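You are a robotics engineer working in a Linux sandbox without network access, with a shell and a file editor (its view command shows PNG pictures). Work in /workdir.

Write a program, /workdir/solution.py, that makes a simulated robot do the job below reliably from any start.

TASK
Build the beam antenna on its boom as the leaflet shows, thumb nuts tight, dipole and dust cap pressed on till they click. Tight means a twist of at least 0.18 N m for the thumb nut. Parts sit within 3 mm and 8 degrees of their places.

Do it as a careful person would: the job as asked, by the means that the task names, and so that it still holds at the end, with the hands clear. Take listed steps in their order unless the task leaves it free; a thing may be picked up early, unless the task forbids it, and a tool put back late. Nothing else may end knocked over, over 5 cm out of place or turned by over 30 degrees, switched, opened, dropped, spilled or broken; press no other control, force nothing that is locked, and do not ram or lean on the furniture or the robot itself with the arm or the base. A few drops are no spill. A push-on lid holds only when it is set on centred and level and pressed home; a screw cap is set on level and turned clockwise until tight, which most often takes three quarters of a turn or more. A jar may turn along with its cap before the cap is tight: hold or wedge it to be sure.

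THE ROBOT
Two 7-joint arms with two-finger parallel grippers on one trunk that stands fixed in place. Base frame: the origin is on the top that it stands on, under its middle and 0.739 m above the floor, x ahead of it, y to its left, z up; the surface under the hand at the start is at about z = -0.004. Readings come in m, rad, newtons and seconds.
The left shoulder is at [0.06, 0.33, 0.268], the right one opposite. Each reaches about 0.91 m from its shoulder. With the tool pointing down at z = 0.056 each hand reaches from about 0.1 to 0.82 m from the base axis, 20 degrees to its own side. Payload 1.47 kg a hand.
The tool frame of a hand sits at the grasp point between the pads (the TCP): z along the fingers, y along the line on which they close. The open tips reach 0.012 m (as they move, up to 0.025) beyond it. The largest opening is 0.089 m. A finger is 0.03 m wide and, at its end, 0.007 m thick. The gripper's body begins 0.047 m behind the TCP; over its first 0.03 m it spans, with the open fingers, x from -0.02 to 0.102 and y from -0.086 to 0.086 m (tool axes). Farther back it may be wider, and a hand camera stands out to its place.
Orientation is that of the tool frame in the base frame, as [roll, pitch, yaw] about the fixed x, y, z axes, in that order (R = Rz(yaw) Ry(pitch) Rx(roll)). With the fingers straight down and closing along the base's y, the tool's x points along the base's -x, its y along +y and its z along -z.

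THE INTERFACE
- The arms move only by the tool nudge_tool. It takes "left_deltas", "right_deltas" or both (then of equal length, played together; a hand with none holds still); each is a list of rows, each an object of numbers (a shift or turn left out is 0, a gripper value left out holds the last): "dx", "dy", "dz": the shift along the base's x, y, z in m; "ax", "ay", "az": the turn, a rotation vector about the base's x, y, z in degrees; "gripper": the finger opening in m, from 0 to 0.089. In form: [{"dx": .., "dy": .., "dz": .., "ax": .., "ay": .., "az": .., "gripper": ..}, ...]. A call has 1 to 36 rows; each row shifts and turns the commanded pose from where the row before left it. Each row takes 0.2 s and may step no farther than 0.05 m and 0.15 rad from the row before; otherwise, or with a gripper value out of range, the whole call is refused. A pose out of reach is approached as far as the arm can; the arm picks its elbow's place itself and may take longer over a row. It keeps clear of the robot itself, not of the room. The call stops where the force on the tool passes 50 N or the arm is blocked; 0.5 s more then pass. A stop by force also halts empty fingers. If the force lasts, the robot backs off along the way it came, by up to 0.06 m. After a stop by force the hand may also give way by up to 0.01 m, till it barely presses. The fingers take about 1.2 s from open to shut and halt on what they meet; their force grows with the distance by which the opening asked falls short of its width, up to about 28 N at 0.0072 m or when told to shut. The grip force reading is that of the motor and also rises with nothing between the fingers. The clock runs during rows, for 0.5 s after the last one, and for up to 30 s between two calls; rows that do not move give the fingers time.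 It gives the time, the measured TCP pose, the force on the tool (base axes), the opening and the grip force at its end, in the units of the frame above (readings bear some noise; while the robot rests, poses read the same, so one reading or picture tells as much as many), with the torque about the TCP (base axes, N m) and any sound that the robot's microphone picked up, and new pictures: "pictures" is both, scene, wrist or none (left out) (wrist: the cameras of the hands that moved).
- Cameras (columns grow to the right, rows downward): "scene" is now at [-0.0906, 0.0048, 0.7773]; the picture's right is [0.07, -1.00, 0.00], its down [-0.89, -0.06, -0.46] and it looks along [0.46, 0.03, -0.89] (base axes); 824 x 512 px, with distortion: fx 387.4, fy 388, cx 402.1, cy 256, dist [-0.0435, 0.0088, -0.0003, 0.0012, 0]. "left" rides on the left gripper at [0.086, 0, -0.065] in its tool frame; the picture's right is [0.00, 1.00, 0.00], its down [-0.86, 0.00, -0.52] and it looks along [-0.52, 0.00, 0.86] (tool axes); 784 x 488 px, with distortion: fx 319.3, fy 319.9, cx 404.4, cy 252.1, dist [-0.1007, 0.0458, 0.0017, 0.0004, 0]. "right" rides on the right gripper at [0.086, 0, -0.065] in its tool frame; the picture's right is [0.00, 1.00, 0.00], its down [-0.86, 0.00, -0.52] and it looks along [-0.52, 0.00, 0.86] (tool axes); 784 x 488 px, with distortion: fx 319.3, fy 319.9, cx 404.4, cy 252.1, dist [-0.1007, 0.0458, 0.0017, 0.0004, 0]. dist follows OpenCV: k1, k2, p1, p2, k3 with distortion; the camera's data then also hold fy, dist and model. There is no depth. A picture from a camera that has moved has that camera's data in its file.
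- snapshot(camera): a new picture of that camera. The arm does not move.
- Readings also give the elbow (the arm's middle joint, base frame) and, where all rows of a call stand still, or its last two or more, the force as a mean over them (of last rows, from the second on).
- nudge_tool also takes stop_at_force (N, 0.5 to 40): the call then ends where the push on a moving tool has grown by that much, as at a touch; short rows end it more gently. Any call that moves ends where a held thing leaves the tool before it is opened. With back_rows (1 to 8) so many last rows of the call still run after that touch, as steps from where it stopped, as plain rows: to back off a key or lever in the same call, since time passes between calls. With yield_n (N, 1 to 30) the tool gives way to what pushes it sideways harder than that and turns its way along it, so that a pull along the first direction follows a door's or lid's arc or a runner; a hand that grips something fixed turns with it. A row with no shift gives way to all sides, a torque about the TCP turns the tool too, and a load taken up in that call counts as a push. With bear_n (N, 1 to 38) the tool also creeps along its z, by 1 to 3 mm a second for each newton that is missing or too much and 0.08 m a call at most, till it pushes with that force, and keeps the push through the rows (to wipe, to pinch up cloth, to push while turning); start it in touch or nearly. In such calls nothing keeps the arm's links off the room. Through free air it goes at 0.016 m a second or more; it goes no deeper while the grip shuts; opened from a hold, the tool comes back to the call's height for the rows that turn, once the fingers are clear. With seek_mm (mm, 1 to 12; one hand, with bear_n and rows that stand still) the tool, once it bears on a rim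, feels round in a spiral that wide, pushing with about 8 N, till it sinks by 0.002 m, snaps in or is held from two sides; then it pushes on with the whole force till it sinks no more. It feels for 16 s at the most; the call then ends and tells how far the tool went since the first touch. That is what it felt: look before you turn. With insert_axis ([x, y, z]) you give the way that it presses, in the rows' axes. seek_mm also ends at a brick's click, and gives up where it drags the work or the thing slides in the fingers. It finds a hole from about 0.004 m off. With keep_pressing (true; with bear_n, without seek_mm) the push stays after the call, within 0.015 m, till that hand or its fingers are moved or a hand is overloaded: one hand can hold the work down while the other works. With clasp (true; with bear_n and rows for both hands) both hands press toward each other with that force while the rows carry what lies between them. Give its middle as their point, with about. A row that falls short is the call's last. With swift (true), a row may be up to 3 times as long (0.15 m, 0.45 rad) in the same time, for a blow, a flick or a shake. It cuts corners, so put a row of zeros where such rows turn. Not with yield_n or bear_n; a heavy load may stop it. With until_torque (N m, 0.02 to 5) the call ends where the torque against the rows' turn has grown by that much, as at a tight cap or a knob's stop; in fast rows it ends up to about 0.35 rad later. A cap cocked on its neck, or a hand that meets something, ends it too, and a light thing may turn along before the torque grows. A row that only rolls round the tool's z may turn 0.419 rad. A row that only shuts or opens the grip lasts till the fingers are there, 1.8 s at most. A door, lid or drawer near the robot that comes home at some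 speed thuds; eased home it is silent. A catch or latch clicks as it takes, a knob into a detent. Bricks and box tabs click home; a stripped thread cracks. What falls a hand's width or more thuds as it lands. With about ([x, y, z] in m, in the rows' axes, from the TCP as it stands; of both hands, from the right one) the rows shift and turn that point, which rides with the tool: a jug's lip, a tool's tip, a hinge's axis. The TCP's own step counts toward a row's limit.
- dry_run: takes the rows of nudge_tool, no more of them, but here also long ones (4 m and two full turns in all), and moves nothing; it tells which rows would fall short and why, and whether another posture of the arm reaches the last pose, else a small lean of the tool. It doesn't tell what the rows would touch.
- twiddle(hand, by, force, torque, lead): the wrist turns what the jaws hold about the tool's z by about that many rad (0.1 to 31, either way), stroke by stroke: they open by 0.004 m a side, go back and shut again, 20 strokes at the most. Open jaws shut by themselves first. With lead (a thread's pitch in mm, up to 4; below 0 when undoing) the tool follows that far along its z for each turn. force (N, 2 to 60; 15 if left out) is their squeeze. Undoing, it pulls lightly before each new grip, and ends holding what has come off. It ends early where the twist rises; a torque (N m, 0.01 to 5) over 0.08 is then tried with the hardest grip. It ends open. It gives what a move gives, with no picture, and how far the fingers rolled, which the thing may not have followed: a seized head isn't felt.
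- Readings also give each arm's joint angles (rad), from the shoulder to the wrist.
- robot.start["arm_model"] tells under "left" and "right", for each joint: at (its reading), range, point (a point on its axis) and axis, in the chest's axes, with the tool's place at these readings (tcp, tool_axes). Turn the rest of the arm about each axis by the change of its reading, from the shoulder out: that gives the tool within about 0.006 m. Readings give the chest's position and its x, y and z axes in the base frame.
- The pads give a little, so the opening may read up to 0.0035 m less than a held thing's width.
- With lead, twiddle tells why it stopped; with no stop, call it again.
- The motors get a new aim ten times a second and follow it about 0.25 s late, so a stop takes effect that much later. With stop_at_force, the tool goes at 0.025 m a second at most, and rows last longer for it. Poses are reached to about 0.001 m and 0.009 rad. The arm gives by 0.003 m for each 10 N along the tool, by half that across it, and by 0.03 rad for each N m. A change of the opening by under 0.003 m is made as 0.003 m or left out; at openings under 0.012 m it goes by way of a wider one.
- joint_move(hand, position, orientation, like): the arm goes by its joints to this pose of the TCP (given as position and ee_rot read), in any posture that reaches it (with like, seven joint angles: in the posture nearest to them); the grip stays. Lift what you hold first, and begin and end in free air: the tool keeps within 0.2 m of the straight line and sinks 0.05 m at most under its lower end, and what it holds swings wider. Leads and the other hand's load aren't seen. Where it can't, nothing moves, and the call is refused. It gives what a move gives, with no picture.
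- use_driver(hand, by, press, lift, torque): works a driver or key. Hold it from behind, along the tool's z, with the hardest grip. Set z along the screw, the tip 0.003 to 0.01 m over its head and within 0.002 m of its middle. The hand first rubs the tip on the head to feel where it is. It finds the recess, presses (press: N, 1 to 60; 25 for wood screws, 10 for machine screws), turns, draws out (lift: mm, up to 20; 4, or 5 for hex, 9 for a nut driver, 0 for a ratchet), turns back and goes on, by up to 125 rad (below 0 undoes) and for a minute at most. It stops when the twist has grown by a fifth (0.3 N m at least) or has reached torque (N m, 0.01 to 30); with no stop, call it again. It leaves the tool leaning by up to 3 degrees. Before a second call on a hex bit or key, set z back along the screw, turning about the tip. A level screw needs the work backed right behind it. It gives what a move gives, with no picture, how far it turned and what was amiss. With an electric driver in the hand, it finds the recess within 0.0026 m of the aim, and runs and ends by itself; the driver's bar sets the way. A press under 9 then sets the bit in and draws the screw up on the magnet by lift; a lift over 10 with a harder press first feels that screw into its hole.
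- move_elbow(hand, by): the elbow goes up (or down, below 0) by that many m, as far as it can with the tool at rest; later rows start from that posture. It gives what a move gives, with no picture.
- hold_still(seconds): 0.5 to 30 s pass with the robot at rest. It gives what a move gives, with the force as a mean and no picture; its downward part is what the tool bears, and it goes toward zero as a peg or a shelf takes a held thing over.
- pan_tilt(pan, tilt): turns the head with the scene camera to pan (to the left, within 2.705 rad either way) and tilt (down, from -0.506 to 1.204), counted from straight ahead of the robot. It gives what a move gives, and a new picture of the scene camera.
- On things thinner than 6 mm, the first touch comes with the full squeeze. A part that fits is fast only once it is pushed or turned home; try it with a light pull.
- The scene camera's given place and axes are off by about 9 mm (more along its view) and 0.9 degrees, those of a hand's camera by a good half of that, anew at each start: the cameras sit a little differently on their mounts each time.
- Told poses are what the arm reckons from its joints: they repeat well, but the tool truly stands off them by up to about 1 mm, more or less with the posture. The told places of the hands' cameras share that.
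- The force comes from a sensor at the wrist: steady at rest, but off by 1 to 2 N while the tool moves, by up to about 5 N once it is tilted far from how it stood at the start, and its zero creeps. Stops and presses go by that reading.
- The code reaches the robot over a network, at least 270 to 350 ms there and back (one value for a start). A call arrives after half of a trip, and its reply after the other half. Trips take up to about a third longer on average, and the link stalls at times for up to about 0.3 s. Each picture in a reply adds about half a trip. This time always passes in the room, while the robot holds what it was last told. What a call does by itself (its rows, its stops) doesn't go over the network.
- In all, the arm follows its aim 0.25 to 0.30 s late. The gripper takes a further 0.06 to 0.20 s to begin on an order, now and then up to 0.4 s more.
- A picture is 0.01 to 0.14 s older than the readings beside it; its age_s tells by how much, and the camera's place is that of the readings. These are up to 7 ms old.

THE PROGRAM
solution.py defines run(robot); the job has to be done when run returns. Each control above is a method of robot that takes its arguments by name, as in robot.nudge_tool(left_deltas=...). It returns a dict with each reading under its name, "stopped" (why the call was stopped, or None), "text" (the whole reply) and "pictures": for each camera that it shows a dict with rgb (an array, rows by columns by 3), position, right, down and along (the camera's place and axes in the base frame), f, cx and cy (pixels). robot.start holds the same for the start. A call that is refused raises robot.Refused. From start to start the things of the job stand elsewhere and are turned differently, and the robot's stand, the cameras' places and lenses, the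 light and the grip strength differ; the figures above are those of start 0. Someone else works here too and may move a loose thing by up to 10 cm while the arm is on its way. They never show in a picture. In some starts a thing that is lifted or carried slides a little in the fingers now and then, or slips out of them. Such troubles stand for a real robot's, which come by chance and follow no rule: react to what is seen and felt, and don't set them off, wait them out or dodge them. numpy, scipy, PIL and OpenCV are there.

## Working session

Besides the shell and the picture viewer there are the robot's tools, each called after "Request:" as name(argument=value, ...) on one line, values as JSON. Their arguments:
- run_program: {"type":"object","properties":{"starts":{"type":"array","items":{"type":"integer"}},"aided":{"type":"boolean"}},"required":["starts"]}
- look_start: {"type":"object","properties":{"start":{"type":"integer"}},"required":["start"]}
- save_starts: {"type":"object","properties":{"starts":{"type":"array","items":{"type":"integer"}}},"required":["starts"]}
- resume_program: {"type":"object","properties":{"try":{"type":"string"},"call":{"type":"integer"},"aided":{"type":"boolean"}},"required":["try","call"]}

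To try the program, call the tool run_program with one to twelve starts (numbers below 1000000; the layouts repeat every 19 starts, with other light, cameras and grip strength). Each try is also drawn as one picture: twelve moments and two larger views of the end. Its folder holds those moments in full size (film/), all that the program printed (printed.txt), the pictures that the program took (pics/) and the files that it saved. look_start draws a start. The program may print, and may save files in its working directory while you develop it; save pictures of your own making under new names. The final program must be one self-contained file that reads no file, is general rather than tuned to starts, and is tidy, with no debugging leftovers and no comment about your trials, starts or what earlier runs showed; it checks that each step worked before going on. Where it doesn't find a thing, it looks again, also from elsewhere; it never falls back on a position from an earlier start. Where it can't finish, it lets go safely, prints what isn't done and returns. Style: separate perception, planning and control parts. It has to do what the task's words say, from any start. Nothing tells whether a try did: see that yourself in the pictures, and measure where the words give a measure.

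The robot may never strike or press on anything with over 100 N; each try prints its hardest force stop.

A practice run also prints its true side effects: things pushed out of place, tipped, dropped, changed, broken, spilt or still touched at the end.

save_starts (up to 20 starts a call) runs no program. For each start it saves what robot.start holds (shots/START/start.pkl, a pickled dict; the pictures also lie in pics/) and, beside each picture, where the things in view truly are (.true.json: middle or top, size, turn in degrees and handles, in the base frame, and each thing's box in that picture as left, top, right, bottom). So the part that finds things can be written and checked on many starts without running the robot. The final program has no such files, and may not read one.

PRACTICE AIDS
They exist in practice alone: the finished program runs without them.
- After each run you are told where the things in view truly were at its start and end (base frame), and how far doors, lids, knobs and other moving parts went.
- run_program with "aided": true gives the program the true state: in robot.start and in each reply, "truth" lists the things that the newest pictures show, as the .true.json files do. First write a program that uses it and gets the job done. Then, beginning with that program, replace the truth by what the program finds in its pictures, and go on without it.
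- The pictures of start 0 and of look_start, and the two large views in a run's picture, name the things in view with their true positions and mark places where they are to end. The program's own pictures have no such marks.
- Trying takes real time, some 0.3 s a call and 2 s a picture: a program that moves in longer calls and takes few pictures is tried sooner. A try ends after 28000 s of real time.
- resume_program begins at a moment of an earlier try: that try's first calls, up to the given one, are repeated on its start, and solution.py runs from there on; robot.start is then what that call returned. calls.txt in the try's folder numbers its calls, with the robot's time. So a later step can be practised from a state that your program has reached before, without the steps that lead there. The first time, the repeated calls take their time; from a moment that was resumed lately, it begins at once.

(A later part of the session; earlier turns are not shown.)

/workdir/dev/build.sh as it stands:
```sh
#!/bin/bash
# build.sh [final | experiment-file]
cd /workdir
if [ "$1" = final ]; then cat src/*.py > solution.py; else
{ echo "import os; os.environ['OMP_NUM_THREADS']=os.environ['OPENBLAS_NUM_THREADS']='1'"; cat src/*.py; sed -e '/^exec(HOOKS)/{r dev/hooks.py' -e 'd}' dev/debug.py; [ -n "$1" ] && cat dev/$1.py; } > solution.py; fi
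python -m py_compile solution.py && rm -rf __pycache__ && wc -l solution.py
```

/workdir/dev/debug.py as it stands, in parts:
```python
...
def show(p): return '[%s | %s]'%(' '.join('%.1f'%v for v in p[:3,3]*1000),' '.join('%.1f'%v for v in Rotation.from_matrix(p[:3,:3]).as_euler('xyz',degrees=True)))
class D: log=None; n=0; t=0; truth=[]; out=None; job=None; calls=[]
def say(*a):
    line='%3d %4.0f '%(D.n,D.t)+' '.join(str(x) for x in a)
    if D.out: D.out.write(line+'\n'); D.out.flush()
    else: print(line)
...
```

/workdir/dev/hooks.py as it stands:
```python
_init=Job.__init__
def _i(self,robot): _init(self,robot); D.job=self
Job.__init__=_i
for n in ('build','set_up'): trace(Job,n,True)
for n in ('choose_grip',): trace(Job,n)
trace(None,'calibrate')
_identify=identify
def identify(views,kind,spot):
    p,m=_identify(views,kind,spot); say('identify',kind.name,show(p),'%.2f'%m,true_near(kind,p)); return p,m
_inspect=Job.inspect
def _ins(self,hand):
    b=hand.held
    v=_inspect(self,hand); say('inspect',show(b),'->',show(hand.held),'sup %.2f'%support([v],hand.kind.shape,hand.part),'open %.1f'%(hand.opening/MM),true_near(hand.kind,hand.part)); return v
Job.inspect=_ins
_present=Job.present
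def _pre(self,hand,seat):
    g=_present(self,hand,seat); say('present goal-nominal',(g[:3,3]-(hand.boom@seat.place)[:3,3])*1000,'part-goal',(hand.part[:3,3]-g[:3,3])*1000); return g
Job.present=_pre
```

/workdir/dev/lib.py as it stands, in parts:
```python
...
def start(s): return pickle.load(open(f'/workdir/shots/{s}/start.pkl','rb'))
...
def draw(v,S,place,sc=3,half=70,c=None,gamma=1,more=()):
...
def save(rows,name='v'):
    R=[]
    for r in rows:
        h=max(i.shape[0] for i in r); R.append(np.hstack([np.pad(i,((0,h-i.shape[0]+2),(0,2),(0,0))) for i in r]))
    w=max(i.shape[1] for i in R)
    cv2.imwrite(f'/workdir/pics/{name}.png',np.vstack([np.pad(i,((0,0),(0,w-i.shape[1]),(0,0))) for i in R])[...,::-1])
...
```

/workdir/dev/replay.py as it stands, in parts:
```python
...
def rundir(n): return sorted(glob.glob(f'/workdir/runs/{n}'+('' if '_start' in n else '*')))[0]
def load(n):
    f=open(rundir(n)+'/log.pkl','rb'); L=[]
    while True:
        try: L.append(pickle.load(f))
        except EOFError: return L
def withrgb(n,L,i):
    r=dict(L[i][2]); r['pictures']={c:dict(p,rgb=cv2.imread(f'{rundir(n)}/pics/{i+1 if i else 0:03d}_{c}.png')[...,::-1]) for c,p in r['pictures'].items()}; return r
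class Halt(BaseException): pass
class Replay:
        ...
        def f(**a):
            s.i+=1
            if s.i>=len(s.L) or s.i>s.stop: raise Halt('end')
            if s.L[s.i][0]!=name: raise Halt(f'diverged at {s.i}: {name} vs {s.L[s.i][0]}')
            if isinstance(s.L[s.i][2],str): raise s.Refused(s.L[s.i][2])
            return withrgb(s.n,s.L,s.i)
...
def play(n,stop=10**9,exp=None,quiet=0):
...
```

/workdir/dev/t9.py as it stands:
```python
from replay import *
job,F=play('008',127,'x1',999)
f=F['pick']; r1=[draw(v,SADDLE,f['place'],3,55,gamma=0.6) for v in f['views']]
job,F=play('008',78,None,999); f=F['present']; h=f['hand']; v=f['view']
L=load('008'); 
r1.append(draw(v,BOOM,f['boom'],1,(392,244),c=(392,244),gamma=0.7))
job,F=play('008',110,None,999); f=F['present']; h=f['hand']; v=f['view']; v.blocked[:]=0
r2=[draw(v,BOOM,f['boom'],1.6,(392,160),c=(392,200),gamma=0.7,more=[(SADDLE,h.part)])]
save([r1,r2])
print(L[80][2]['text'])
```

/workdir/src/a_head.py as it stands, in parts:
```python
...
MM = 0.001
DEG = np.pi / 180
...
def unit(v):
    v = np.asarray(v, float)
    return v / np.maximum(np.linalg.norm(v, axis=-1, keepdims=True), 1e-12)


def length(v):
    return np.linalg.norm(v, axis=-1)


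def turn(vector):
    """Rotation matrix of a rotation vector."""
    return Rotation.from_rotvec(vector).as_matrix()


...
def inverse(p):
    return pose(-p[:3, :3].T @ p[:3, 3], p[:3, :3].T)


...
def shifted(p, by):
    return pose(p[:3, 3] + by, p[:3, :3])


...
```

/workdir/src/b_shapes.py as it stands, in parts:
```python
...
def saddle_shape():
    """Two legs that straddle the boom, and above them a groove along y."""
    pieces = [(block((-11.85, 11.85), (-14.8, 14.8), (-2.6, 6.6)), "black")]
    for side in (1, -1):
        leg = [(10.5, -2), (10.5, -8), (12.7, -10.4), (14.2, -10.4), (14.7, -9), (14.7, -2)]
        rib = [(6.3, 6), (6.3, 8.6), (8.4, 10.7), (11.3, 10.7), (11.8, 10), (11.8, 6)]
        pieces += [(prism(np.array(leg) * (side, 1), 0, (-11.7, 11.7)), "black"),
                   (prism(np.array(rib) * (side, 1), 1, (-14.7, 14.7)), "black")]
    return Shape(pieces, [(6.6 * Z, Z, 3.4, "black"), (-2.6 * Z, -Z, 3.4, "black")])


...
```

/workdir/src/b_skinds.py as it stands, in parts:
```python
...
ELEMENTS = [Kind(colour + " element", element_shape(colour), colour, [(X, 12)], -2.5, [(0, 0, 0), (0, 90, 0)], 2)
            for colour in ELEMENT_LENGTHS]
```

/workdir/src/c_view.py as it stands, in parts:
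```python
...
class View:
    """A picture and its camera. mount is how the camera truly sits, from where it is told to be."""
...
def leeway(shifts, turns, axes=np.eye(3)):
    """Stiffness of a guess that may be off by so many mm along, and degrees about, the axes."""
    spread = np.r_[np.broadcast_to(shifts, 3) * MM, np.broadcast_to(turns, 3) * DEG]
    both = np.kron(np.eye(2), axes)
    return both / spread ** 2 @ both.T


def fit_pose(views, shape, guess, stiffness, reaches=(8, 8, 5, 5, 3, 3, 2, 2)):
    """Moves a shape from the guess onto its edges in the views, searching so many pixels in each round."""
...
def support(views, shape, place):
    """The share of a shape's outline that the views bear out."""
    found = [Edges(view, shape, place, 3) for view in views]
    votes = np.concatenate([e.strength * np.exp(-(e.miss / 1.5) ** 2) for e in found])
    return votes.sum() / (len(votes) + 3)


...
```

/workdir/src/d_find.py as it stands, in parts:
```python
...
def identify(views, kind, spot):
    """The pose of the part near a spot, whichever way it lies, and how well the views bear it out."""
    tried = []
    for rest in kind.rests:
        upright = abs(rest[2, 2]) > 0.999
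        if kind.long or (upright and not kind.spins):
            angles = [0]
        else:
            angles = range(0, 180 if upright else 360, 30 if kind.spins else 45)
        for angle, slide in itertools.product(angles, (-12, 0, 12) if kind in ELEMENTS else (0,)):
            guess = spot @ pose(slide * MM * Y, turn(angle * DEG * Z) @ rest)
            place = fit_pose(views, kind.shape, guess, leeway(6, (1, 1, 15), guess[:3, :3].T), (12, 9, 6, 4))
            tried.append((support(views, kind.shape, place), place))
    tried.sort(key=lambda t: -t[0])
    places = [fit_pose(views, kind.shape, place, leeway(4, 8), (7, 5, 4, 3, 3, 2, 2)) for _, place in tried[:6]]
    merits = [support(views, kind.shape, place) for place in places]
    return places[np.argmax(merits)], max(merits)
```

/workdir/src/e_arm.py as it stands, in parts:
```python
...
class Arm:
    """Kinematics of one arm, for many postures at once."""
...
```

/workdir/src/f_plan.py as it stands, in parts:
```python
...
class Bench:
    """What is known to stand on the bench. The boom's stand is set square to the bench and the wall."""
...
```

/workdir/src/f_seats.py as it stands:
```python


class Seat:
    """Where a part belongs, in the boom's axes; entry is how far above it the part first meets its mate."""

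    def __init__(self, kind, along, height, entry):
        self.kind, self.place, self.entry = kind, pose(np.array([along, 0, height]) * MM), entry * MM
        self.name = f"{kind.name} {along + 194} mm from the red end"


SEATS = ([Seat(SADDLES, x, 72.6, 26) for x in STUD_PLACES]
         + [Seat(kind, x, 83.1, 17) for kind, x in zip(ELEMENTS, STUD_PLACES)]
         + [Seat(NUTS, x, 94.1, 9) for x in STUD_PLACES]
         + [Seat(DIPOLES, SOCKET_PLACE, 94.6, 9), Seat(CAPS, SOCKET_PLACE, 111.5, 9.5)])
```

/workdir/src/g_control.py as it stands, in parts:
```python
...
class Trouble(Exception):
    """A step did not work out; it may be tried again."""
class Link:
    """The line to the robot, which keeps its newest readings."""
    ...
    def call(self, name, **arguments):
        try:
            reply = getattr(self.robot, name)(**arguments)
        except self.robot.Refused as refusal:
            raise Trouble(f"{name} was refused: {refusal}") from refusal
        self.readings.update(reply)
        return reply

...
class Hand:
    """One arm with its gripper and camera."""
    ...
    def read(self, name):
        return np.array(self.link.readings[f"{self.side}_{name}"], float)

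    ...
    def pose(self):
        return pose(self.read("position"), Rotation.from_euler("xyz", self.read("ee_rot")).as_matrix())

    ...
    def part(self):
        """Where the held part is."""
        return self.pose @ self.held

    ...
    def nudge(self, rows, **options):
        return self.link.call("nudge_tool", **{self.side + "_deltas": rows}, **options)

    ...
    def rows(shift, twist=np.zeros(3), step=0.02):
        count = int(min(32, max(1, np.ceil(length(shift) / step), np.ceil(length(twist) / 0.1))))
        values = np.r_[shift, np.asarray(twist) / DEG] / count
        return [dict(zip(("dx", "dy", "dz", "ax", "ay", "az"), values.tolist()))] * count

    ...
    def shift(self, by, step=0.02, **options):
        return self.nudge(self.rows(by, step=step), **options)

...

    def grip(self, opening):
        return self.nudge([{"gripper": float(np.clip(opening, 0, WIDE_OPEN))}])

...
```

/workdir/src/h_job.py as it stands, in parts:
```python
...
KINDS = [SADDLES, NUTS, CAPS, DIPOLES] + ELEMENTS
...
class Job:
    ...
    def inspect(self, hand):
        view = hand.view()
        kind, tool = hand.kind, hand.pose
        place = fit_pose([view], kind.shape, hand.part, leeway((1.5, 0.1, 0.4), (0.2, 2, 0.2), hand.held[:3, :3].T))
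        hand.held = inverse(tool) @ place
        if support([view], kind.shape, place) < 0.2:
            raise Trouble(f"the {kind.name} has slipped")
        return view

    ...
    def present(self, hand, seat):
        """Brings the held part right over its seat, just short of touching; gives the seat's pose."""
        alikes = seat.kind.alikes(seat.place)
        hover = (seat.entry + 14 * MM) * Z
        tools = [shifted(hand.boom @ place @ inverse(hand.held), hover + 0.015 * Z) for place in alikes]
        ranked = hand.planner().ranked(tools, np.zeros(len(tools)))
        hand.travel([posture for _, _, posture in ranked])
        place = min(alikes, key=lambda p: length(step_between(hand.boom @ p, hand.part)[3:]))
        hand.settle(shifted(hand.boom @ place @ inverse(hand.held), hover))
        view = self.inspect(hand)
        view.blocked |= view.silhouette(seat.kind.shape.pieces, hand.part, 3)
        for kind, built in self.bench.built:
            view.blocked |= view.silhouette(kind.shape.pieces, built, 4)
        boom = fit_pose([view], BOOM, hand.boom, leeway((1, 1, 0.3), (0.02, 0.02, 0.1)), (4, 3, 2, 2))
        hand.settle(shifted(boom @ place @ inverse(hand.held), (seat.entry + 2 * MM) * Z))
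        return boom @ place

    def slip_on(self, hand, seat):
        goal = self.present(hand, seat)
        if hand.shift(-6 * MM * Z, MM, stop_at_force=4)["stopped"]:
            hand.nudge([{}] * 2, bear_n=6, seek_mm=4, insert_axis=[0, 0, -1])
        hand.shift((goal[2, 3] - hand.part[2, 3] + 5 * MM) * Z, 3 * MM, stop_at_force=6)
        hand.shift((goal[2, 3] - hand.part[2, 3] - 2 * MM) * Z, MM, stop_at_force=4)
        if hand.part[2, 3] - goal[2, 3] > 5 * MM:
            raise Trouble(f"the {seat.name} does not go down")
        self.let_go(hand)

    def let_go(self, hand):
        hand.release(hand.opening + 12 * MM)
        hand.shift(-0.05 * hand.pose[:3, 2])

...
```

View /workdir/pics/v.png

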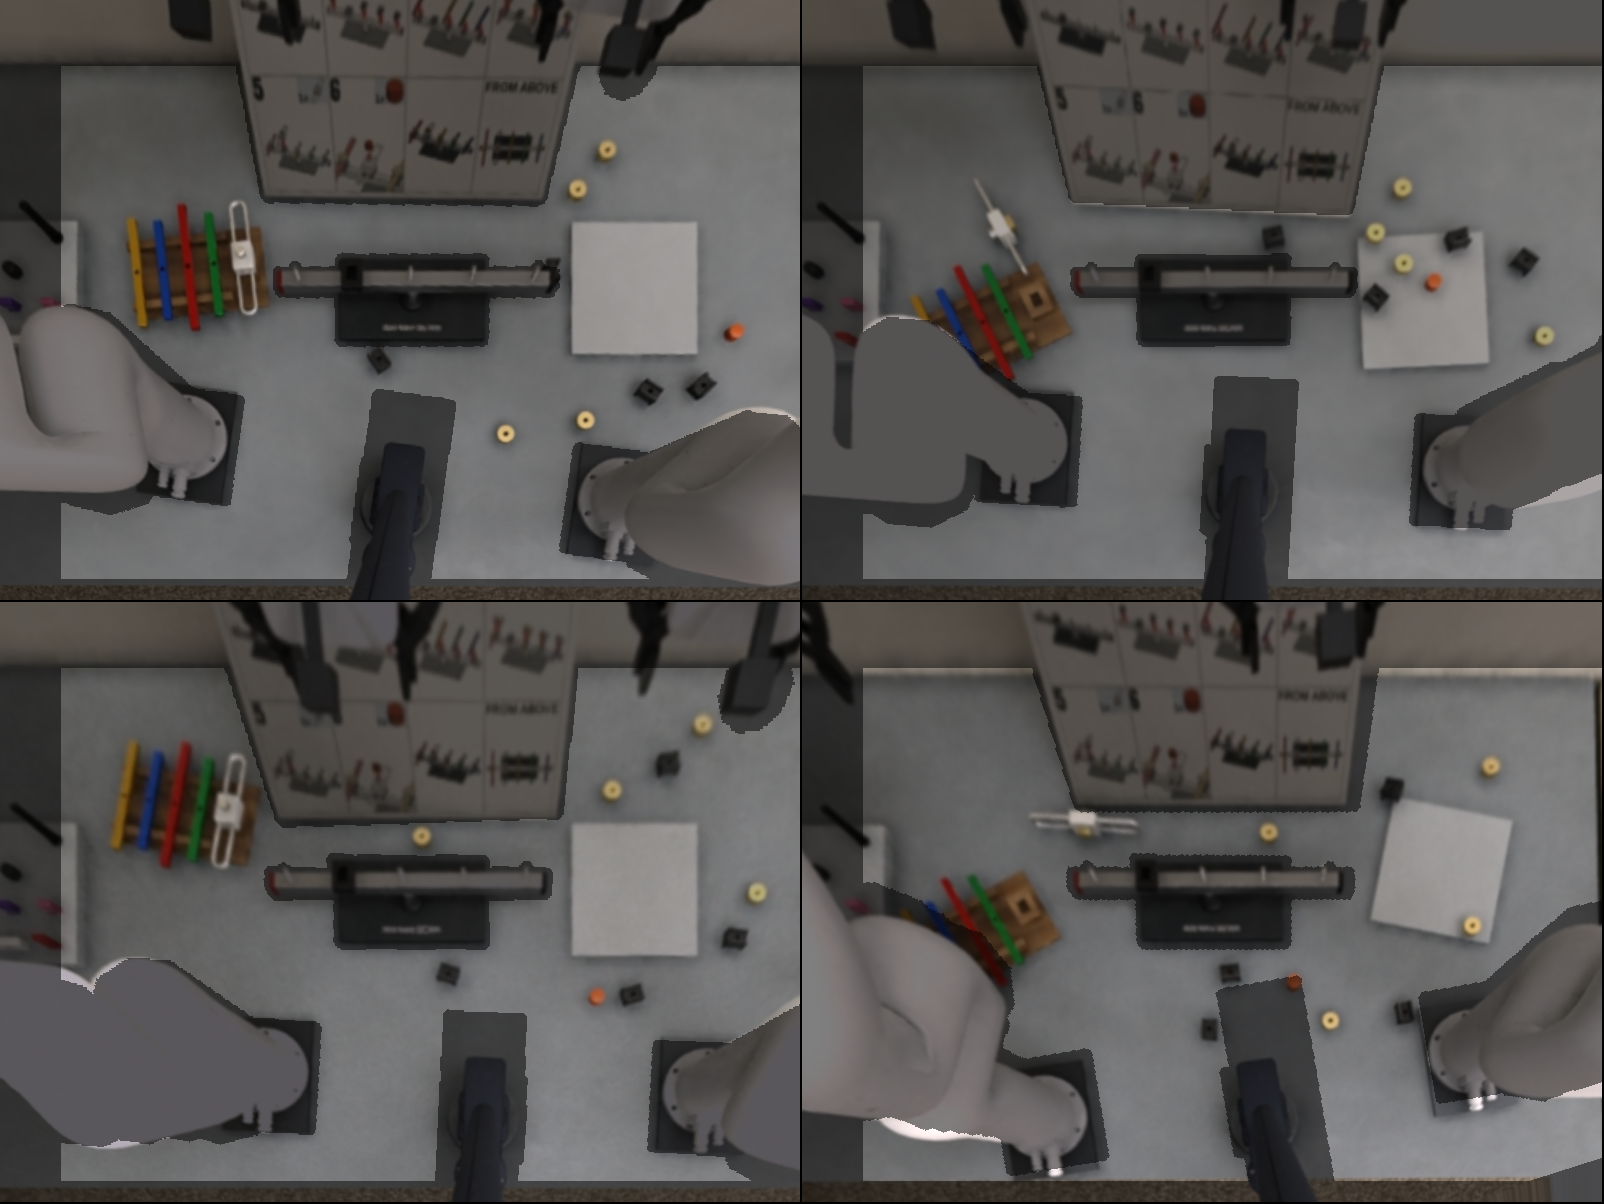

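```bash
cd /workdir/dev && ls ../runs/008*/pics/*.png | xargs -n1 basename | head -12 | tr '\n' ' '; python - <<'E'
s=open('replay.py').read()
s=s.replace("""    r=dict(L[i][2]); r['pictures']={c:dict(p,rgb=cv2.imread(f'{rundir(n)}/pics/{i+1 if i else 0:03d}_{c}.png')[...,::-1]) for c,p in r['pictures'].items()}; return r""",
"""    ids=sorted({int(os.path.basename(f).split('_')[0]) for f in glob.glob(rundir(n)+'/pics/*.png')}); k=sum(1 for l in L[:i] if not isinstance(l[2],str) and l[2]['pictures'])
    r=dict(L[i][2]); r['pictures']={c:dict(p,rgb=cv2.imread(f'{rundir(n)}/pics/{ids[k]:03d}_{c}.png')[...,::-1]) for c,p in r['pictures'].items()}; return r""")
open('replay.py','w').write(s)
E
cat >> lib.py <<'E'
if os.path.exists('/workdir/pics/v.png') and not os.environ.get('KEEP'): os.remove('/workdir/pics/v.png')
E
python t9.py
```

```text
000_left.png 000_right.png 000_scene.png 005_left.png 009_left.png 012_left.png 016_left.png 020_left.png 024_left.png 027_left.png 031_left.png 035_left.png HALT end
HALT end
HALT end
time_s: 128.4
left_position: [0.2327, 0.5468, 0.3117]
left_ee_rot: [3.14, 0.002, 2.4]
left_force: [0.2, -0.3, 0.1]
left_wrist_torque: [0.05, 0.04, 0.01]
left_opening: 0.0888
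left_finger_force: 0.0
left_joint angles: [-0.892, -0.702, -0.005, 2.402, -0.002, 1.44, 1.504]
left_elbow: [-0.0338, 0.214, 0.5261]
right_position: [0.3516, 0.0902, 0.116]
right_ee_rot: [-3.139, 0.017, -3.103]
right_force: [0.0, 0.3, -0.2]
right_wrist_torque: [-0.06, 0.04, 0.0]
right_opening: 0.0239
right_finger_force: 21.6
right_joint angles: [0.908, 0.269, 0.066, 2.044, -0.044, 0.82, -2.18]
right_elbow: [0.1358, -0.2269, 0.5372]
right joints allow a turn about the tool's z of: [5.934, -0.873]
chest position: [0.0001, 0.0001, 0.268]
chest axes: [[1.0, 0.0, 0.0], [0.0, 1.0, 0.0], [0.0, 0.0, 1.0]]
head pan, tilt: [-0.175, 1.054]
stopped in row 4 (right hand): the force on the tool changed by as much as was asked; the commanded pose now lies on the row's line, as far along as the tool gotxargs: basename: terminated by signal 13
```

View /workdir/pics/v.png

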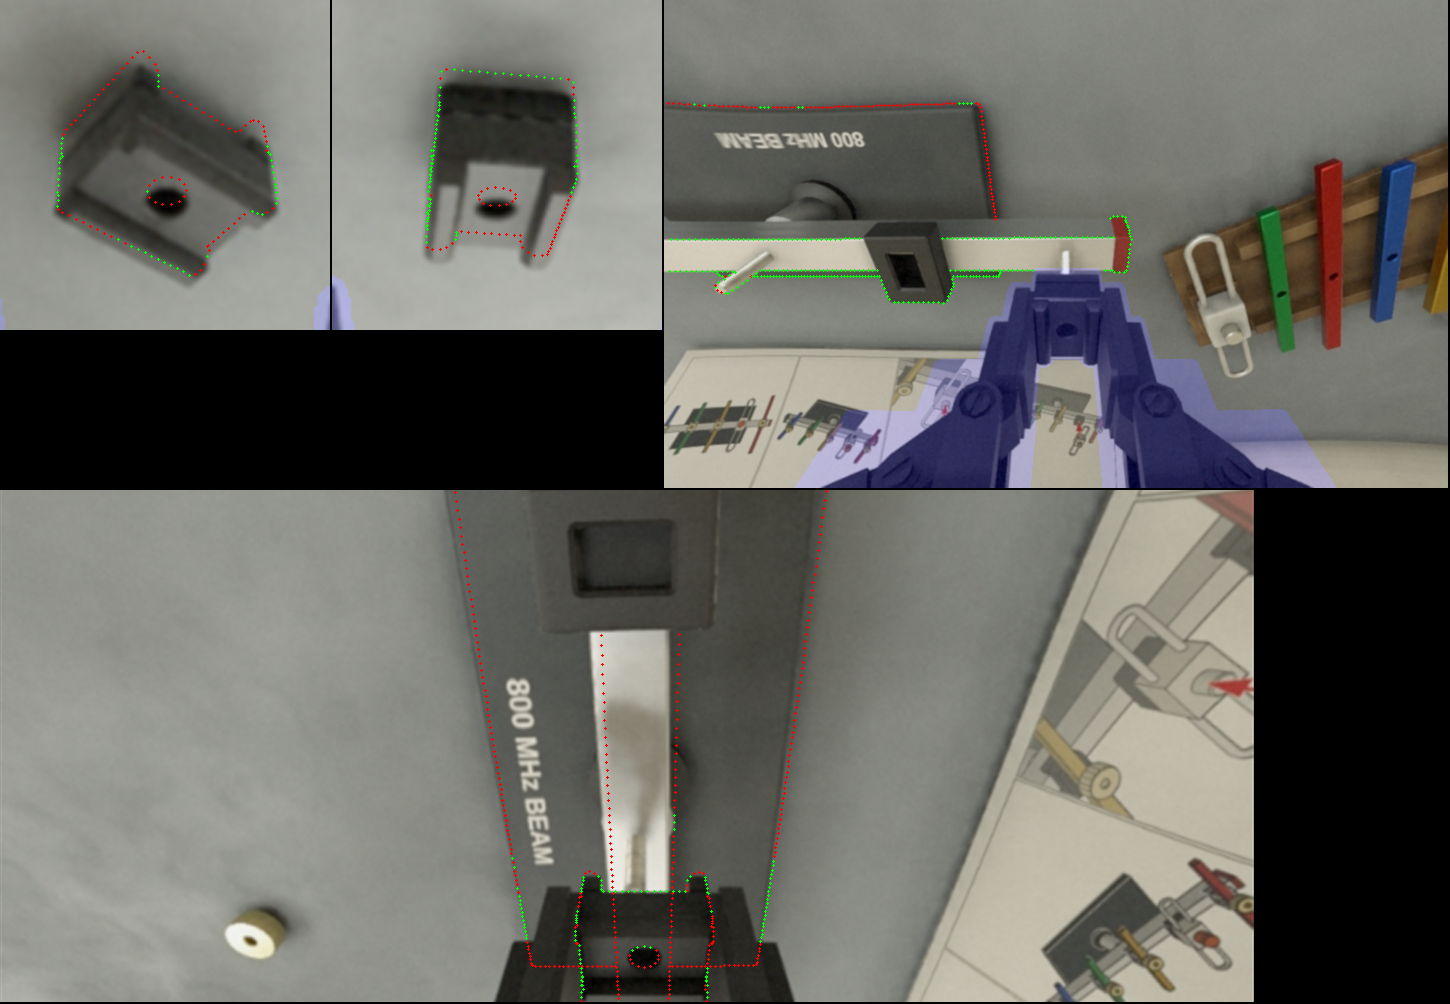

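```bash
cd /workdir && cat > dev/x2.py <<'E'
def experiment(robot):
    st=pickle.load(open('/workdir/shots/11/start.pkl','rb'))
    link=Link(robot); now=dict(link.readings); link.readings=dict(st); h=Hand(link,'right'); link.readings.update(now)
    P=h.pose; say('keys',[k for k in robot.start if 'arm' in k or 'pic' in k],show(P))
    cur=np.zeros(2)
    for o in [(0,0),(1,0),(2,0),(-1,0),(-2,0),(-3,0),(0,1),(0,2),(0,-1),(-1,1),(1,1)]:
        d=np.array(o)-cur; cur=np.array(o,float)
        h.nudge([{'dx':d[0]*MM,'dy':d[1]*MM},{},{}]); p=h.pose; out=[]; n=0
        for i in range(7):
            h.nudge([{'dz':-MM},{}]); n+=1; f=h.read('force')
            if i>0: out.append('%.1f:(%.1f %.1f %.1f)'%((h.pose[2,3]-P[2,3])/MM,*f))
            if f[2]>6: break
        say(o,((p[:2,3]-P[:2,3])/MM).round(1),((h.pose[:2,3]-P[:2,3])/MM).round(1),' '.join(out))
        h.nudge([{'dz':MM}]*n)
E
dev/build.sh x2
```

```text
1514 solution.py
```

Request:
resume_program(try="008_start11", call=79)

```text
start 11: the program ran to its end; ended at 232 s after 74 calls; force stops 0; side effects: beam saddle0 is still touched; picture: runs/009_start11/film.png
truly, at the start (base frame, m): element saddle middle [0.268, -0.238, 0.005], turned 2.0 degrees; red element middle [0.394, 0.289, 0.016], turned -61.0 degrees; element saddle middle [0.36, -0.589, 0.005], turned 37.0 degrees; gold element middle [0.356, 0.355, 0.016], turned -61.0 degrees; element saddle middle [0.213, -0.467, 0.005], turned -67.0 degrees; green element middle [0.412, 0.256, 0.016], turned -61.0 degrees; element saddle middle [0.191, -0.365, 0.005], turned 170.0 degrees; blue element middle [0.375, 0.322, 0.016], turned -61.0 degrees; thumb nut middle [0.468, -0.532, 0.001], turned -25.0 degrees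; thumb nut middle [0.152, -0.173, 0.001], turned 156.0 degrees; thumb nut middle [0.456, -0.311, 0.009], turned 133.0 degrees; thumb nut middle [0.537, -0.362, 0.001], turned -32.0 degrees; loop dipole middle [0.435, 0.216, 0.025], turned -61.0 degrees; dust cap middle [0.266, -0.556, 0.002], turned -153.0 degrees; antenna leaflet middle [0.611, -0.059, 0.127], turned -88.0 degrees; antenna boom middle [0.358, -0.072, 0.042], turned -88.0 degrees
truly, at the end (base frame, m): element saddle middle [0.353, 0.091, 0.094], turned 92.0 degrees; red element middle [0.394, 0.289, 0.016], turned -61.0 degrees; gold element middle [0.356, 0.355, 0.016], turned -61.0 degrees; green element middle [0.412, 0.256, 0.016], turned -61.0 degrees; element saddle middle [0.191, -0.365, 0.005], turned 170.0 degrees; blue element middle [0.375, 0.322, 0.016], turned -61.0 degrees; thumb nut middle [0.468, -0.532, 0.001], turned -25.0 degrees; thumb nut middle [0.152, -0.173, 0.001], turned 156.0 degrees; thumb nut middle [0.456, -0.311, 0.009], turned 133.0 degrees; thumb nut middle [0.537, -0.362, 0.001], turned -32.0 degrees; loop dipole middle [0.435, 0.216, 0.025], turned -61.0 degrees; antenna boom middle [0.357, -0.072, 0.042], turned -88.0 degrees; element rest middle [0.398, 0.281, 0.004], turned -61.0 degrees; orange link plug middle [0.261, 0.577, 0.017], turned -88.0 degrees; white link plug middle [0.264, 0.517, 0.017], turned -88.0 degrees; antenna leaflet middle [0.611, -0.059, 0.127], turned -88.0 degrees
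```

```bash
cd /workdir && cat runs/009*/trace.txt | cut -c1-330
```

```text
  0    0 keys ['pictures', 'arm_model'] [351.7 89.9 117.2 | 180.0 1.0 -177.8]
  8  138 (0, 0) [0. 0.] [-0.4  0. ] -2.4:(0.2 0.3 -0.5) -2.9:(0.5 0.4 -0.1) -4.3:(0.5 0.4 -0.2) -5.2:(0.6 0.2 0.0) -6.6:(0.6 0.6 -0.3) -7.5:(0.5 0.3 -0.4)
 13  145 (1, 0) [0.4 0. ] [0.5 0.3] -0.3:(-3.5 -1.3 4.3) -0.4:(-4.0 -1.9 6.1)
 19  154 (2, 0) [2.7 0.1] [3.  0.9] -0.1:(-0.4 -1.1 4.0) 0.0:(-1.0 -1.6 5.7) 0.2:(-0.2 -2.4 7.2)
 28  166 (-1, 0) [-0.7  0.6] [-0.6  0.4] -2.4:(0.4 0.1 -0.6) -3.4:(0.6 0.2 -0.4) -4.5:(0.4 0.2 -0.6) -5.4:(0.4 0.2 -0.5) -6.7:(0.5 0.1 -0.3) -7.4:(0.5 0.2 -0.4)
 37  179 (-2, 0) [-1.6  0.5] [-1.6  0.4] -2.5:(0.3 0.5 -0.4) -3.4:(0.5 0.2 -0.6) -4.5:(0.4 0.4 -0.3) -5.4:(0.1 0.5 -0.3) -6.6:(0.3 0.4 -0.3) -7.8:(0.7 0.3 -0.2)
 46  192 (-3, 0) [-2.4  0.5] [-1.5 -0.2] -0.6:(3.0 0.1 2.1) -0.7:(2.5 -0.9 3.9) -1.0:(2.9 0.2 4.7) -4.6:(3.9 0.9 1.1) -5.5:(3.4 1.2 1.1) -7.2:(3.6 1.0 1.1)
 51  200 (0, 1) [-0.5  1.3] [0.  1.8] -0.1:(-0.2 -0.5 4.5) -0.1:(-0.6 -1.4 6.4)
 57  208 (0, 2) [0.3 2.5] [0.5 2.8] -0.1:(-0.3 -1.2 4.3) -0.1:(-0.2 -0.2 5.0) -0.1:(-0.6 -0.8 6.9)
 62  215 (0, -1) [-0.4 -0.6] [-0.4 -0.3] -0.1:(-1.4 -1.0 4.0) -0.3:(-3.2 -1.9 6.1)
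 67  222 (-1, 1) [-0.9  1.9] [-0.9  1.7] -0.6:(-0.8 -1.6 4.3) -0.7:(-1.2 -2.3 6.2)
 73  230 (1, 1) [0.8 1. ] [1.6 2.4] -0.2:(-0.2 -0.9 4.1) -0.1:(-0.6 -1.7 5.9) -0.1:(-0.9 -2.1 7.5)
 74  232 END cpu 0
```

```bash
cd /workdir && python - <<'E'
p='/workdir/src/b_shapes.py'; s=open(p).read()
s=s.replace("(-14.8, 14.8), (-2.6, 6.6))","(-14.8, 14.8), (-3.6, 6.6))").replace("(-2.6 * Z, -Z, 3.4","(-3.6 * Z, -Z, 3.4")
open(p,'w').write(s)
p='/workdir/src/f_seats.py'; s=open(p).read()
s=s.replace("72.6, 26","73.7, 26").replace("83.1, 17","84.3, 15.7").replace("94.1, 9","95.3, 7.7")
s+='''

class HoleSearch:
    """Keeps the odds of where a hole lies, as level offsets of the tool from its first aim."""

    def __init__(self, sight):
        self.spots = np.mgrid[-22:23, -22:23].reshape(2, -1).T * 0.2 * MM
        self.aims = np.mgrid[-4:5, -4:5].reshape(2, -1).T * MM
        along = self.spots @ unit(sight[:2])
        self.odds = (1 + (length(self.spots) ** 2 - 0.6 * along ** 2) / (1.2 * MM) ** 2) ** -2.5

    def missed(self, aim, at, push):
        """The part stood up at this offset; on a bevel, the push points toward the hole."""
        toward = self.spots - at
        far = length(toward)
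        slant = np.clip(length(push[:2]) / push[2] - 0.35, 0, 0.4) / 0.4
        self.odds *= np.where(far < 0.7 * MM, 0.03, np.where(far < 1.1 * MM, 0.5, 1))
        self.odds *= np.where(length(self.spots - aim) < 0.6 * MM, 0.5, 1)
        self.odds *= 1 + 12 * slant * (far < 1.8 * MM) * (unit(toward) @ unit(push[:2]) > 0.5)

    def next_aim(self):
        return self.aims[((length(self.aims[:, None] - self.spots) < 0.8 * MM) @ self.odds).argmax()]
'''
open(p,'w').write(s)
p='/workdir/src/g_control.py'; s=open(p).read()
s=s.replace('''    def grip(self, opening):''','''    def feel(self, shift=np.zeros(3)):
        """Makes a small slow shift and gives the force on the tool at rest after it."""
        self.nudge(self.rows(shift, step=2 * MM) + [{}] * 2)
        return self.read("force")

    def grip(self, opening):''')
open(p,'w').write(s)
p='/workdir/src/h_job.py'; s=open(p).read()
a=s.index("    def slip_on("); b=s.index("    def let_go(")
s=s[:a]+'''    def find_hole(self, hand, level, depth):
        """Dabs the held part on its mate until it sinks by the depth below the level of the rim."""
        start, free = hand.pose, hand.feel()
        search, aim = HoleSearch(hand.part[:3, 3] - (start @ hand.camera)[:3, 3]), np.zeros(2)
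        for _ in range(18):
            sunk, push = 0, np.zeros(3)
            while push[2] < 4 and hand.part[2, 3] > level - depth:
                push, sunk = hand.feel(-2 * MM * Z) - free, sunk + 2 * MM
            if hand.part[2, 3] <= level - depth:
                return free
            search.missed(aim, hand.pose[:2, 3] - start[:2, 3], push)
            before, aim = aim, search.next_aim()
            hand.nudge(hand.rows(sunk * Z, step=3 * MM) + hand.rows(np.r_[aim - before, 0]) + [{}])
        raise Trouble(f"the {hand.kind.name} does not find its mate")

    def ease(self, hand, free):
        """Gives way to a sideways push."""
        for _ in range(3):
            push = (hand.read("force") - free) * [1, 1, 0]
            if length(push) < 2.5:
                return
            hand.feel(np.round(0.9 * unit(push)) * MM)

    def slip_on(self, hand, seat):
        goal = self.present(hand, seat)
        free = self.find_hole(hand, goal[2, 3] + seat.entry, 3.5 * MM)
        self.ease(hand, free)
        hand.shift((goal[2, 3] - hand.part[2, 3] + 6 * MM) * Z, 2 * MM, stop_at_force=6)
        for _ in range(12):
            self.ease(hand, free)
            if (hand.feel(-2 * MM * Z) - free)[2] > 3:
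                break
        if hand.part[2, 3] - goal[2, 3] > 5 * MM:
            raise Trouble(f"the {seat.name} does not go down")
        self.let_go(hand)

'''+s[b:]
s=s.replace("leeway((1, 1, 0.3), (0.02, 0.02, 0.1)), (4, 3, 2, 2))","leeway((2, 2, 0.2), (0.02, 0.02, 0.5)), (10, 7, 4, 3, 2, 2))")
s=s.replace("leeway((1.5, 0.1, 0.4), (0.2, 2, 0.2), hand.held[:3, :3].T))","leeway((0.3, 0.05, 0.05), (0.1, 0.2, 0.1), hand.held[:3, :3].T))")
open(p,'w').write(s)
p='/workdir/src/d_find.py'; s=open(p).read()
s=s.replace('''    places = [fit_pose(views, kind.shape, place, leeway(4, 8), (7, 5, 4, 3, 3, 2, 2)) for _, place in tried[:6]]
    merits = [support(views, kind.shape, place) for place in places]
    return places[np.argmax(merits)], max(merits)
''','''    place, _ = best_fit(views, kind.shape, [place for _, place in tried[:6]], leeway(4, 8), (7, 5, 4, 3, 3, 2, 2))
    jogs = [shifted(place, 2.5 * MM * d) for d in (0 * Z, Z, -Z, X, -X, Y, -Y)]
    return best_fit(views, kind.shape, jogs, leeway(3, 5), (4, 3, 3, 2, 2))


def best_fit(views, shape, guesses, stiffness, reaches):
    """Of the fits from several guesses the one that the views bear out best, and how well."""
    places = [fit_pose(views, shape, guess, stiffness, reaches) for guess in guesses]
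    merits = [support(views, shape, place) for place in places]
    return places[np.argmax(merits)], max(merits)
''')
open(p,'w').write(s)
E
cat >> dev/hooks.py <<'E'
_missed=HoleSearch.missed
def _m(self,aim,at,push): say('   miss',aim/MM,(at/MM).round(1),push.round(1)); _missed(self,aim,at,push)
HoleSearch.missed=_m
_let=Job.let_go
def _l(self,hand,*a): say('let_go at',show(inverse(hand.boom)@hand.part) if hand.kind else '',hand.read('force')); _let(self,hand,*a)
Job.let_go=_l
class _P(pickle.Pickler):
    def persistent_id(s,o):
        if isinstance(o,Kind): return ('K',KINDS.index(o))
        if isinstance(o,Seat): return ('S',SEATS.index(o))
        if isinstance(o,(Hand,Link,Bench,Arm,View)): return ('X',0)
class _U(pickle.Unpickler):
    def persistent_load(s,p): return KINDS[p[1]] if p[0]=='K' else SEATS[p[1]] if p[0]=='S' else Ellipsis
def _objs(j): return [j,j.bench,*j.hands]
_build=Job.build
def _b(self,seat):
    if D.log: _P(open('state%d.pkl'%D.n,'wb')).dump([dict(o.__dict__) for o in _objs(self)])
    return _build(self,seat)
Job.build=_b
def revive(robot,run,call):
    d='/workdir/runs/'+run; S=_U(open(f'{d}/state{call}.pkl','rb')).load(); D.n=call
    class F: start=dict(pickle.load(open('/workdir/shots/0/start.pkl','rb'))); Refused=robot.Refused
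    j=Job(F); j.link.robot=robot; j.link.readings.update(robot.start)
    j.bench=Bench(S[1]['boom'],S[1]['shoulders'])
    for o,st in zip(_objs(j),S): o.__dict__.update({k:v for k,v in st.items() if v is not Ellipsis and k!='hands'})
    for h in j.hands: h.bench=j.bench; h.arm=Arm(robot.start['arm_model'][h.side],np.array(j.link.readings['chest position']))
    j.link.call('hold_still',seconds=0.5)
    return j
E
dev/build.sh x1
```

```text
1595 solution.py
```

Request:
run_program(starts=[11,13], aided=true)

```text
start 11: the program ran to its end; ended at 110 s after 71 calls; force stops 0; side effects: none; picture: runs/010_start11/film.png
truly, at the start (base frame, m): element saddle middle [0.268, -0.238, 0.005], turned 2.0 degrees; red element middle [0.394, 0.289, 0.016], turned -61.0 degrees; element saddle middle [0.36, -0.589, 0.005], turned 37.0 degrees; gold element middle [0.356, 0.355, 0.016], turned -61.0 degrees; element saddle middle [0.213, -0.467, 0.005], turned -67.0 degrees; green element middle [0.412, 0.256, 0.016], turned -61.0 degrees; element saddle middle [0.191, -0.365, 0.005], turned 170.0 degrees; blue element middle [0.375, 0.322, 0.016], turned -61.0 degrees; thumb nut middle [0.468, -0.532, 0.001], turned -25.0 degrees; thumb nut middle [0.152, -0.173, 0.001], turned 156.0 degrees; thumb nut middle [0.456, -0.311, 0.009], turned 133.0 degrees; thumb nut middle [0.537, -0.362, 0.001], turned -32.0 degrees; loop dipole middle [0.435, 0.216, 0.025], turned -61.0 degrees; dust cap middle [0.266, -0.556, 0.002], turned -153.0 degrees; antenna leaflet middle [0.611, -0.059, 0.127], turned -88.0 degrees; antenna boom middle [0.358, -0.072, 0.042], turned -88.0 degrees
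truly, at the end (base frame, m): element saddle middle [0.346, -0.273, 0.005], turned -3.0 degrees; red element middle [0.394, 0.289, 0.016], turned -61.0 degrees; element saddle middle [0.36, -0.589, 0.005], turned 37.0 degrees; gold element middle [0.356, 0.355, 0.016], turned -61.0 degrees; element saddle middle [0.213, -0.467, 0.005], turned -67.0 degrees; green element middle [0.412, 0.256, 0.016], turned -61.0 degrees; element saddle middle [0.191, -0.365, 0.005], turned 170.0 degrees; blue element middle [0.375, 0.322, 0.016], turned -61.0 degrees; thumb nut middle [0.152, -0.173, 0.001], turned 156.0 degrees; thumb nut middle [0.456, -0.311, 0.009], turned 133.0 degrees; thumb nut middle [0.537, -0.362, 0.001], turned -32.0 degrees; loop dipole middle [0.435, 0.216, 0.025], turned -61.0 degrees; dust cap middle [0.266, -0.556, 0.002], turned -153.0 degrees; antenna boom middle [0.358, -0.072, 0.042], turned -88.0 degrees; parts board middle [0.391, -0.404, -0.002], turned -88.0 degrees; orange link plug middle [0.261, 0.577, 0.017], turned -88.0 degrees

start 13: the program ran to its end; ended at 341 s after 214 calls; force stops 0; side effects: none; picture: runs/010_start13/film.png
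truly, at the start (base frame, m): element saddle middle [0.547, -0.252, 0.004], turned -168.0 degrees; red element middle [0.445, 0.477, 0.015], turned -98.0 degrees; element saddle middle [0.199, -0.214, 0.004], turned -161.0 degrees; gold element middle [0.455, 0.552, 0.015], turned -98.0 degrees; element saddle middle [0.218, 0.062, 0.004], turned -15.0 degrees; green element middle [0.44, 0.439, 0.015], turned -98.0 degrees; element saddle middle [0.291, -0.365, 0.004], turned -5.0 degrees; blue element middle [0.45, 0.515, 0.015], turned -98.0 degrees; thumb nut middle [0.422, 0.112, 0.0], turned 4.0 degrees; thumb nut middle [0.36, -0.393, 0.0], turned -175.0 degrees; thumb nut middle [0.504, -0.17, 0.0], turned -88.0 degrees; thumb nut middle [0.608, -0.301, 0.0], turned -156.0 degrees; loop dipole middle [0.434, 0.394, 0.024], turned -98.0 degrees; dust cap middle [0.195, -0.162, 0.001], turned 171.0 degrees; antenna leaflet middle [0.551, 0.125, 0.126], turned -87.0 degrees; antenna boom middle [0.324, 0.12, 0.041], turned -87.0 degrees
truly, at the end (base frame, m): element saddle middle [0.317, 0.283, 0.067], turned -87.0 degrees; red element middle [0.445, 0.477, 0.015], turned -98.0 degrees; element saddle middle [0.324, 0.127, 0.067], turned -87.0 degrees; gold element middle [0.455, 0.552, 0.015], turned -98.0 degrees; element saddle middle [0.328, 0.042, 0.067], turned -87.0 degrees; green element middle [0.44, 0.439, 0.015], turned -98.0 degrees; element saddle middle [0.332, -0.042, 0.067], turned 93.0 degrees; blue element middle [0.45, 0.515, 0.015], turned -98.0 degrees; thumb nut middle [0.422, 0.112, 0.0], turned 4.0 degrees; thumb nut middle [0.36, -0.393, 0.0], turned -175.0 degrees; thumb nut middle [0.504, -0.17, 0.0], turned -88.0 degrees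; thumb nut middle [0.608, -0.301, 0.0], turned -156.0 degrees; loop dipole middle [0.434, 0.394, 0.024], turned -98.0 degrees; dust cap middle [0.195, -0.162, 0.001], turned 171.0 degrees; element rest middle [0.444, 0.468, 0.003], turned -98.0 degrees; repeater antenna middle [0.388, 0.656, 0.04], turned -87.0 degrees
```

```bash
cd /workdir && cat runs/010*/trace.txt | grep -v -e choose_grip -e '^  File' -e '^    ' | cut -c1-200
```

```text
  0    0 ## set_up 
 16   25 calibrate   0.0888 [356.1 -74.0 -1.3 | 0.1 -0.0 -86.9] -> [-2.3 0.0 -4.6 | -0.2 0.3 0.2] [357.3 -71.9 -6.4 | 0.0 0.0 -87.4]
 44   68 calibrate   0.0888 [360.3 -80.9 -6.4 | 0.0 0.0 -87.4] -> [-0.5 2.4 -4.5 | -0.3 0.5 -0.2] [357.8 -72.6 -6.0 | 0.0 -0.0 -87.7]
 56   84 ## build  saddle 31 mm from 
 63   95 identify saddle [267.9 -238.2 4.3 | 0.2 -0.4 1.8] 0.75 err [-0.1 -0.2 -0.7] yaw 2.0 tilt 0
 71  109 !! build  saddle 31 mm from  TROUBLE the fingers missed the saddle
 71  109 Traceback (most recent call last):
<run_path>.Trouble: the fingers missed the saddle

 71  109 END cpu 5
  0    0 ## set_up 
 16   25 calibrate   0.0887 [323.0 117.4 -6.3 | 0.2 0.0 -87.2] -> [1.4 2.5 3.9 | 0.5 0.2 -0.1] [325.1 118.7 -6.5 | 0.2 -0.0 -87.3]
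 45   71 calibrate   0.0887 [322.1 127.7 -6.5 | 0.2 -0.0 -87.3] -> [-0.5 -2.1 11.7 | 0.2 0.3 -0.0] [324.3 119.6 -7.1 | 0.1 0.0 -87.4]
 57   87 ## build  saddle 31 mm from 
 63   96 identify saddle [547.5 -252.4 3.0 | -1.6 -1.3 12.0] 0.75 err [ 0.5 -0.4 -1. ] yaw -168.0 tilt 0
 73  113 inspect [-0.6 0.0 23.6 | 179.9 0.0 90.0] -> [-0.9 -0.0 23.6 | 180.0 0.0 90.0] sup 0.63 open 23.9 err [ 0.3 -0.8 -0.4] yaw -168.0 tilt 1
 79  124 inspect [-0.9 -0.0 23.6 | 180.0 0.0 90.0] -> [-0.8 -0.0 23.6 | -180.0 0.0 90.0] sup 0.61 open 23.9 err [ 0.6  0.4 -0.9] yaw -88.0 tilt 1
 81  128 present goal-nominal [ 0.25 -0.24 -0.4 ] part-goal [ 0.49  0.49 28.4 ]
 90  142 let_go at [-163.6 1.2 73.6 | -0.0 -0.0 -179.9] [-1.  -2.   3.5]
 94  147 ## build  saddle 186 mm from
100  158 identify saddle [199.9 -213.6 4.2 | 2.4 -6.1 19.4] 0.77 err [0.9 0.4 0.2] yaw -161.0 tilt 0
111  175 inspect [6.9 0.0 21.0 | 180.0 30.2 -0.0] -> [7.1 0.0 21.0 | 180.0 30.0 0.0] sup 0.52 open 30.4 err [0.9 0.7 0.1] yaw -160.0 tilt 0
117  184 inspect [7.1 0.0 21.0 | 180.0 30.0 0.0] -> [7.2 0.1 21.0 | 180.0 29.9 0.0] sup 0.51 open 30.4 err [-0.3  0.4 -0.3] yaw -87.0 tilt 7
118  187 present goal-nominal [-0.   -0.09 -0.01] part-goal [ 0.38  0.04 27.73]
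126  200 let_go at [-8.6 0.2 75.5 | 0.2 -0.3 179.9] [-0.9 -1.9  4.5]
130  205 ## build  saddle 271 mm from
140  222 identify saddle [218.0 61.9 3.6 | 0.9 1.1 -15.7] 0.76 err [-0.  -0.1 -0.4] yaw -15.0 tilt 0
150  240 inspect [0.5 0.0 23.3 | 179.9 0.0 -90.0] -> [0.3 -0.0 23.3 | 179.9 -0.0 -90.0] sup 0.58 open 23.9 err [ 0.1 -0.2 -0.9] yaw -16.0 tilt 1
155  248 inspect [0.3 -0.0 23.3 | 179.9 -0.0 -90.0] -> [0.3 -0.0 23.3 | 179.9 0.0 -90.0] sup 0.72 open 23.9 err [ 0.3 -0.4 -0.8] yaw -87.0 tilt 1
157  251 present goal-nominal [-0.3  -0.09 -0.2 ] part-goal [-0.47 -0.16 27.92]
166  266 let_go at [77.5 -0.4 73.4 | 0.1 -0.0 0.1] [ 0.  -0.4  3.2]
170  270 ## build  saddle 356 mm from
178  283 identify saddle [290.7 -364.9 3.5 | 0.4 -0.1 -5.5] 0.71 err [-0.3  0.1 -0.5] yaw -5.0 tilt 0
188  300 inspect [0.4 0.0 23.0 | 180.0 0.1 0.0] -> [-0.3 0.0 23.0 | -180.0 0.2 -0.0] sup 0.60 open 30.1 err [-0.7  0.4 -0.6] yaw -5.0 tilt 1
193  307 inspect [-0.3 0.0 23.0 | -180.0 0.2 -0.0] -> [-0.1 0.0 23.0 | -180.0 0.2 -0.0] sup 0.61 open 30.1 err [-0.4 -0.6 -0.3] yaw 92.0 tilt 1
194  309 present goal-nominal [ 0.3   0.   -0.01] part-goal [-0.21 -0.5  28.48]
203  324 let_go at [162.3 0.5 73.6 | 0.1 0.1 -179.8] [-1.4 -1.9  5.2]
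207  328 ## build  red element 31 mm 
214  340 identify red element [446.1 477.1 18.2 | 178.7 78.5 81.1] 0.85 err [1.1 0.1 3.2] yaw -98.0 tilt 0
214  340 !! build  red element 31 mm  TROUBLE no grip on the red element is in reach
214  340 Traceback (most recent call last):
<run_path>.Trouble: no grip on the red element is in reach

214  340 END cpu 9
```

```bash
cd /workdir/dev && cat > t9.py <<'E'
from replay import *
job,F=play('010_start13',213,'x1',999)
L=load('010_start13'); f=F['examine']; h=f['hand']
V=[f['sightings'][-1][0],View(withrgb('010_start13',L,214)['pictures']['left'],h.mount)]
k=ELEMENTS[0]
p=pose([.4461,.4771,.0182],Rotation.from_euler('xyz',[178.7,78.5,81.1],degrees=True).as_matrix())
q=fit_pose(V,k.shape,pose([.445,.477,.015],turn(-98*DEG*Z)),leeway(3,(0.1,0.1,3)))
print(show(q),support(V,k.shape,q),[v.eye for v in V])
save([[draw(v,k.shape,pp,2,(170,140),gamma=0.7) for v in V] for pp in (p,q)])
E
python t9.py
```

```text
HALT end
[446.0 477.0 15.4 | 0.0 -0.0 -97.5] 0.7210230678631362 [array([0.45, 0.38, 0.21]), array([0.54, 0.48, 0.2 ])]
```

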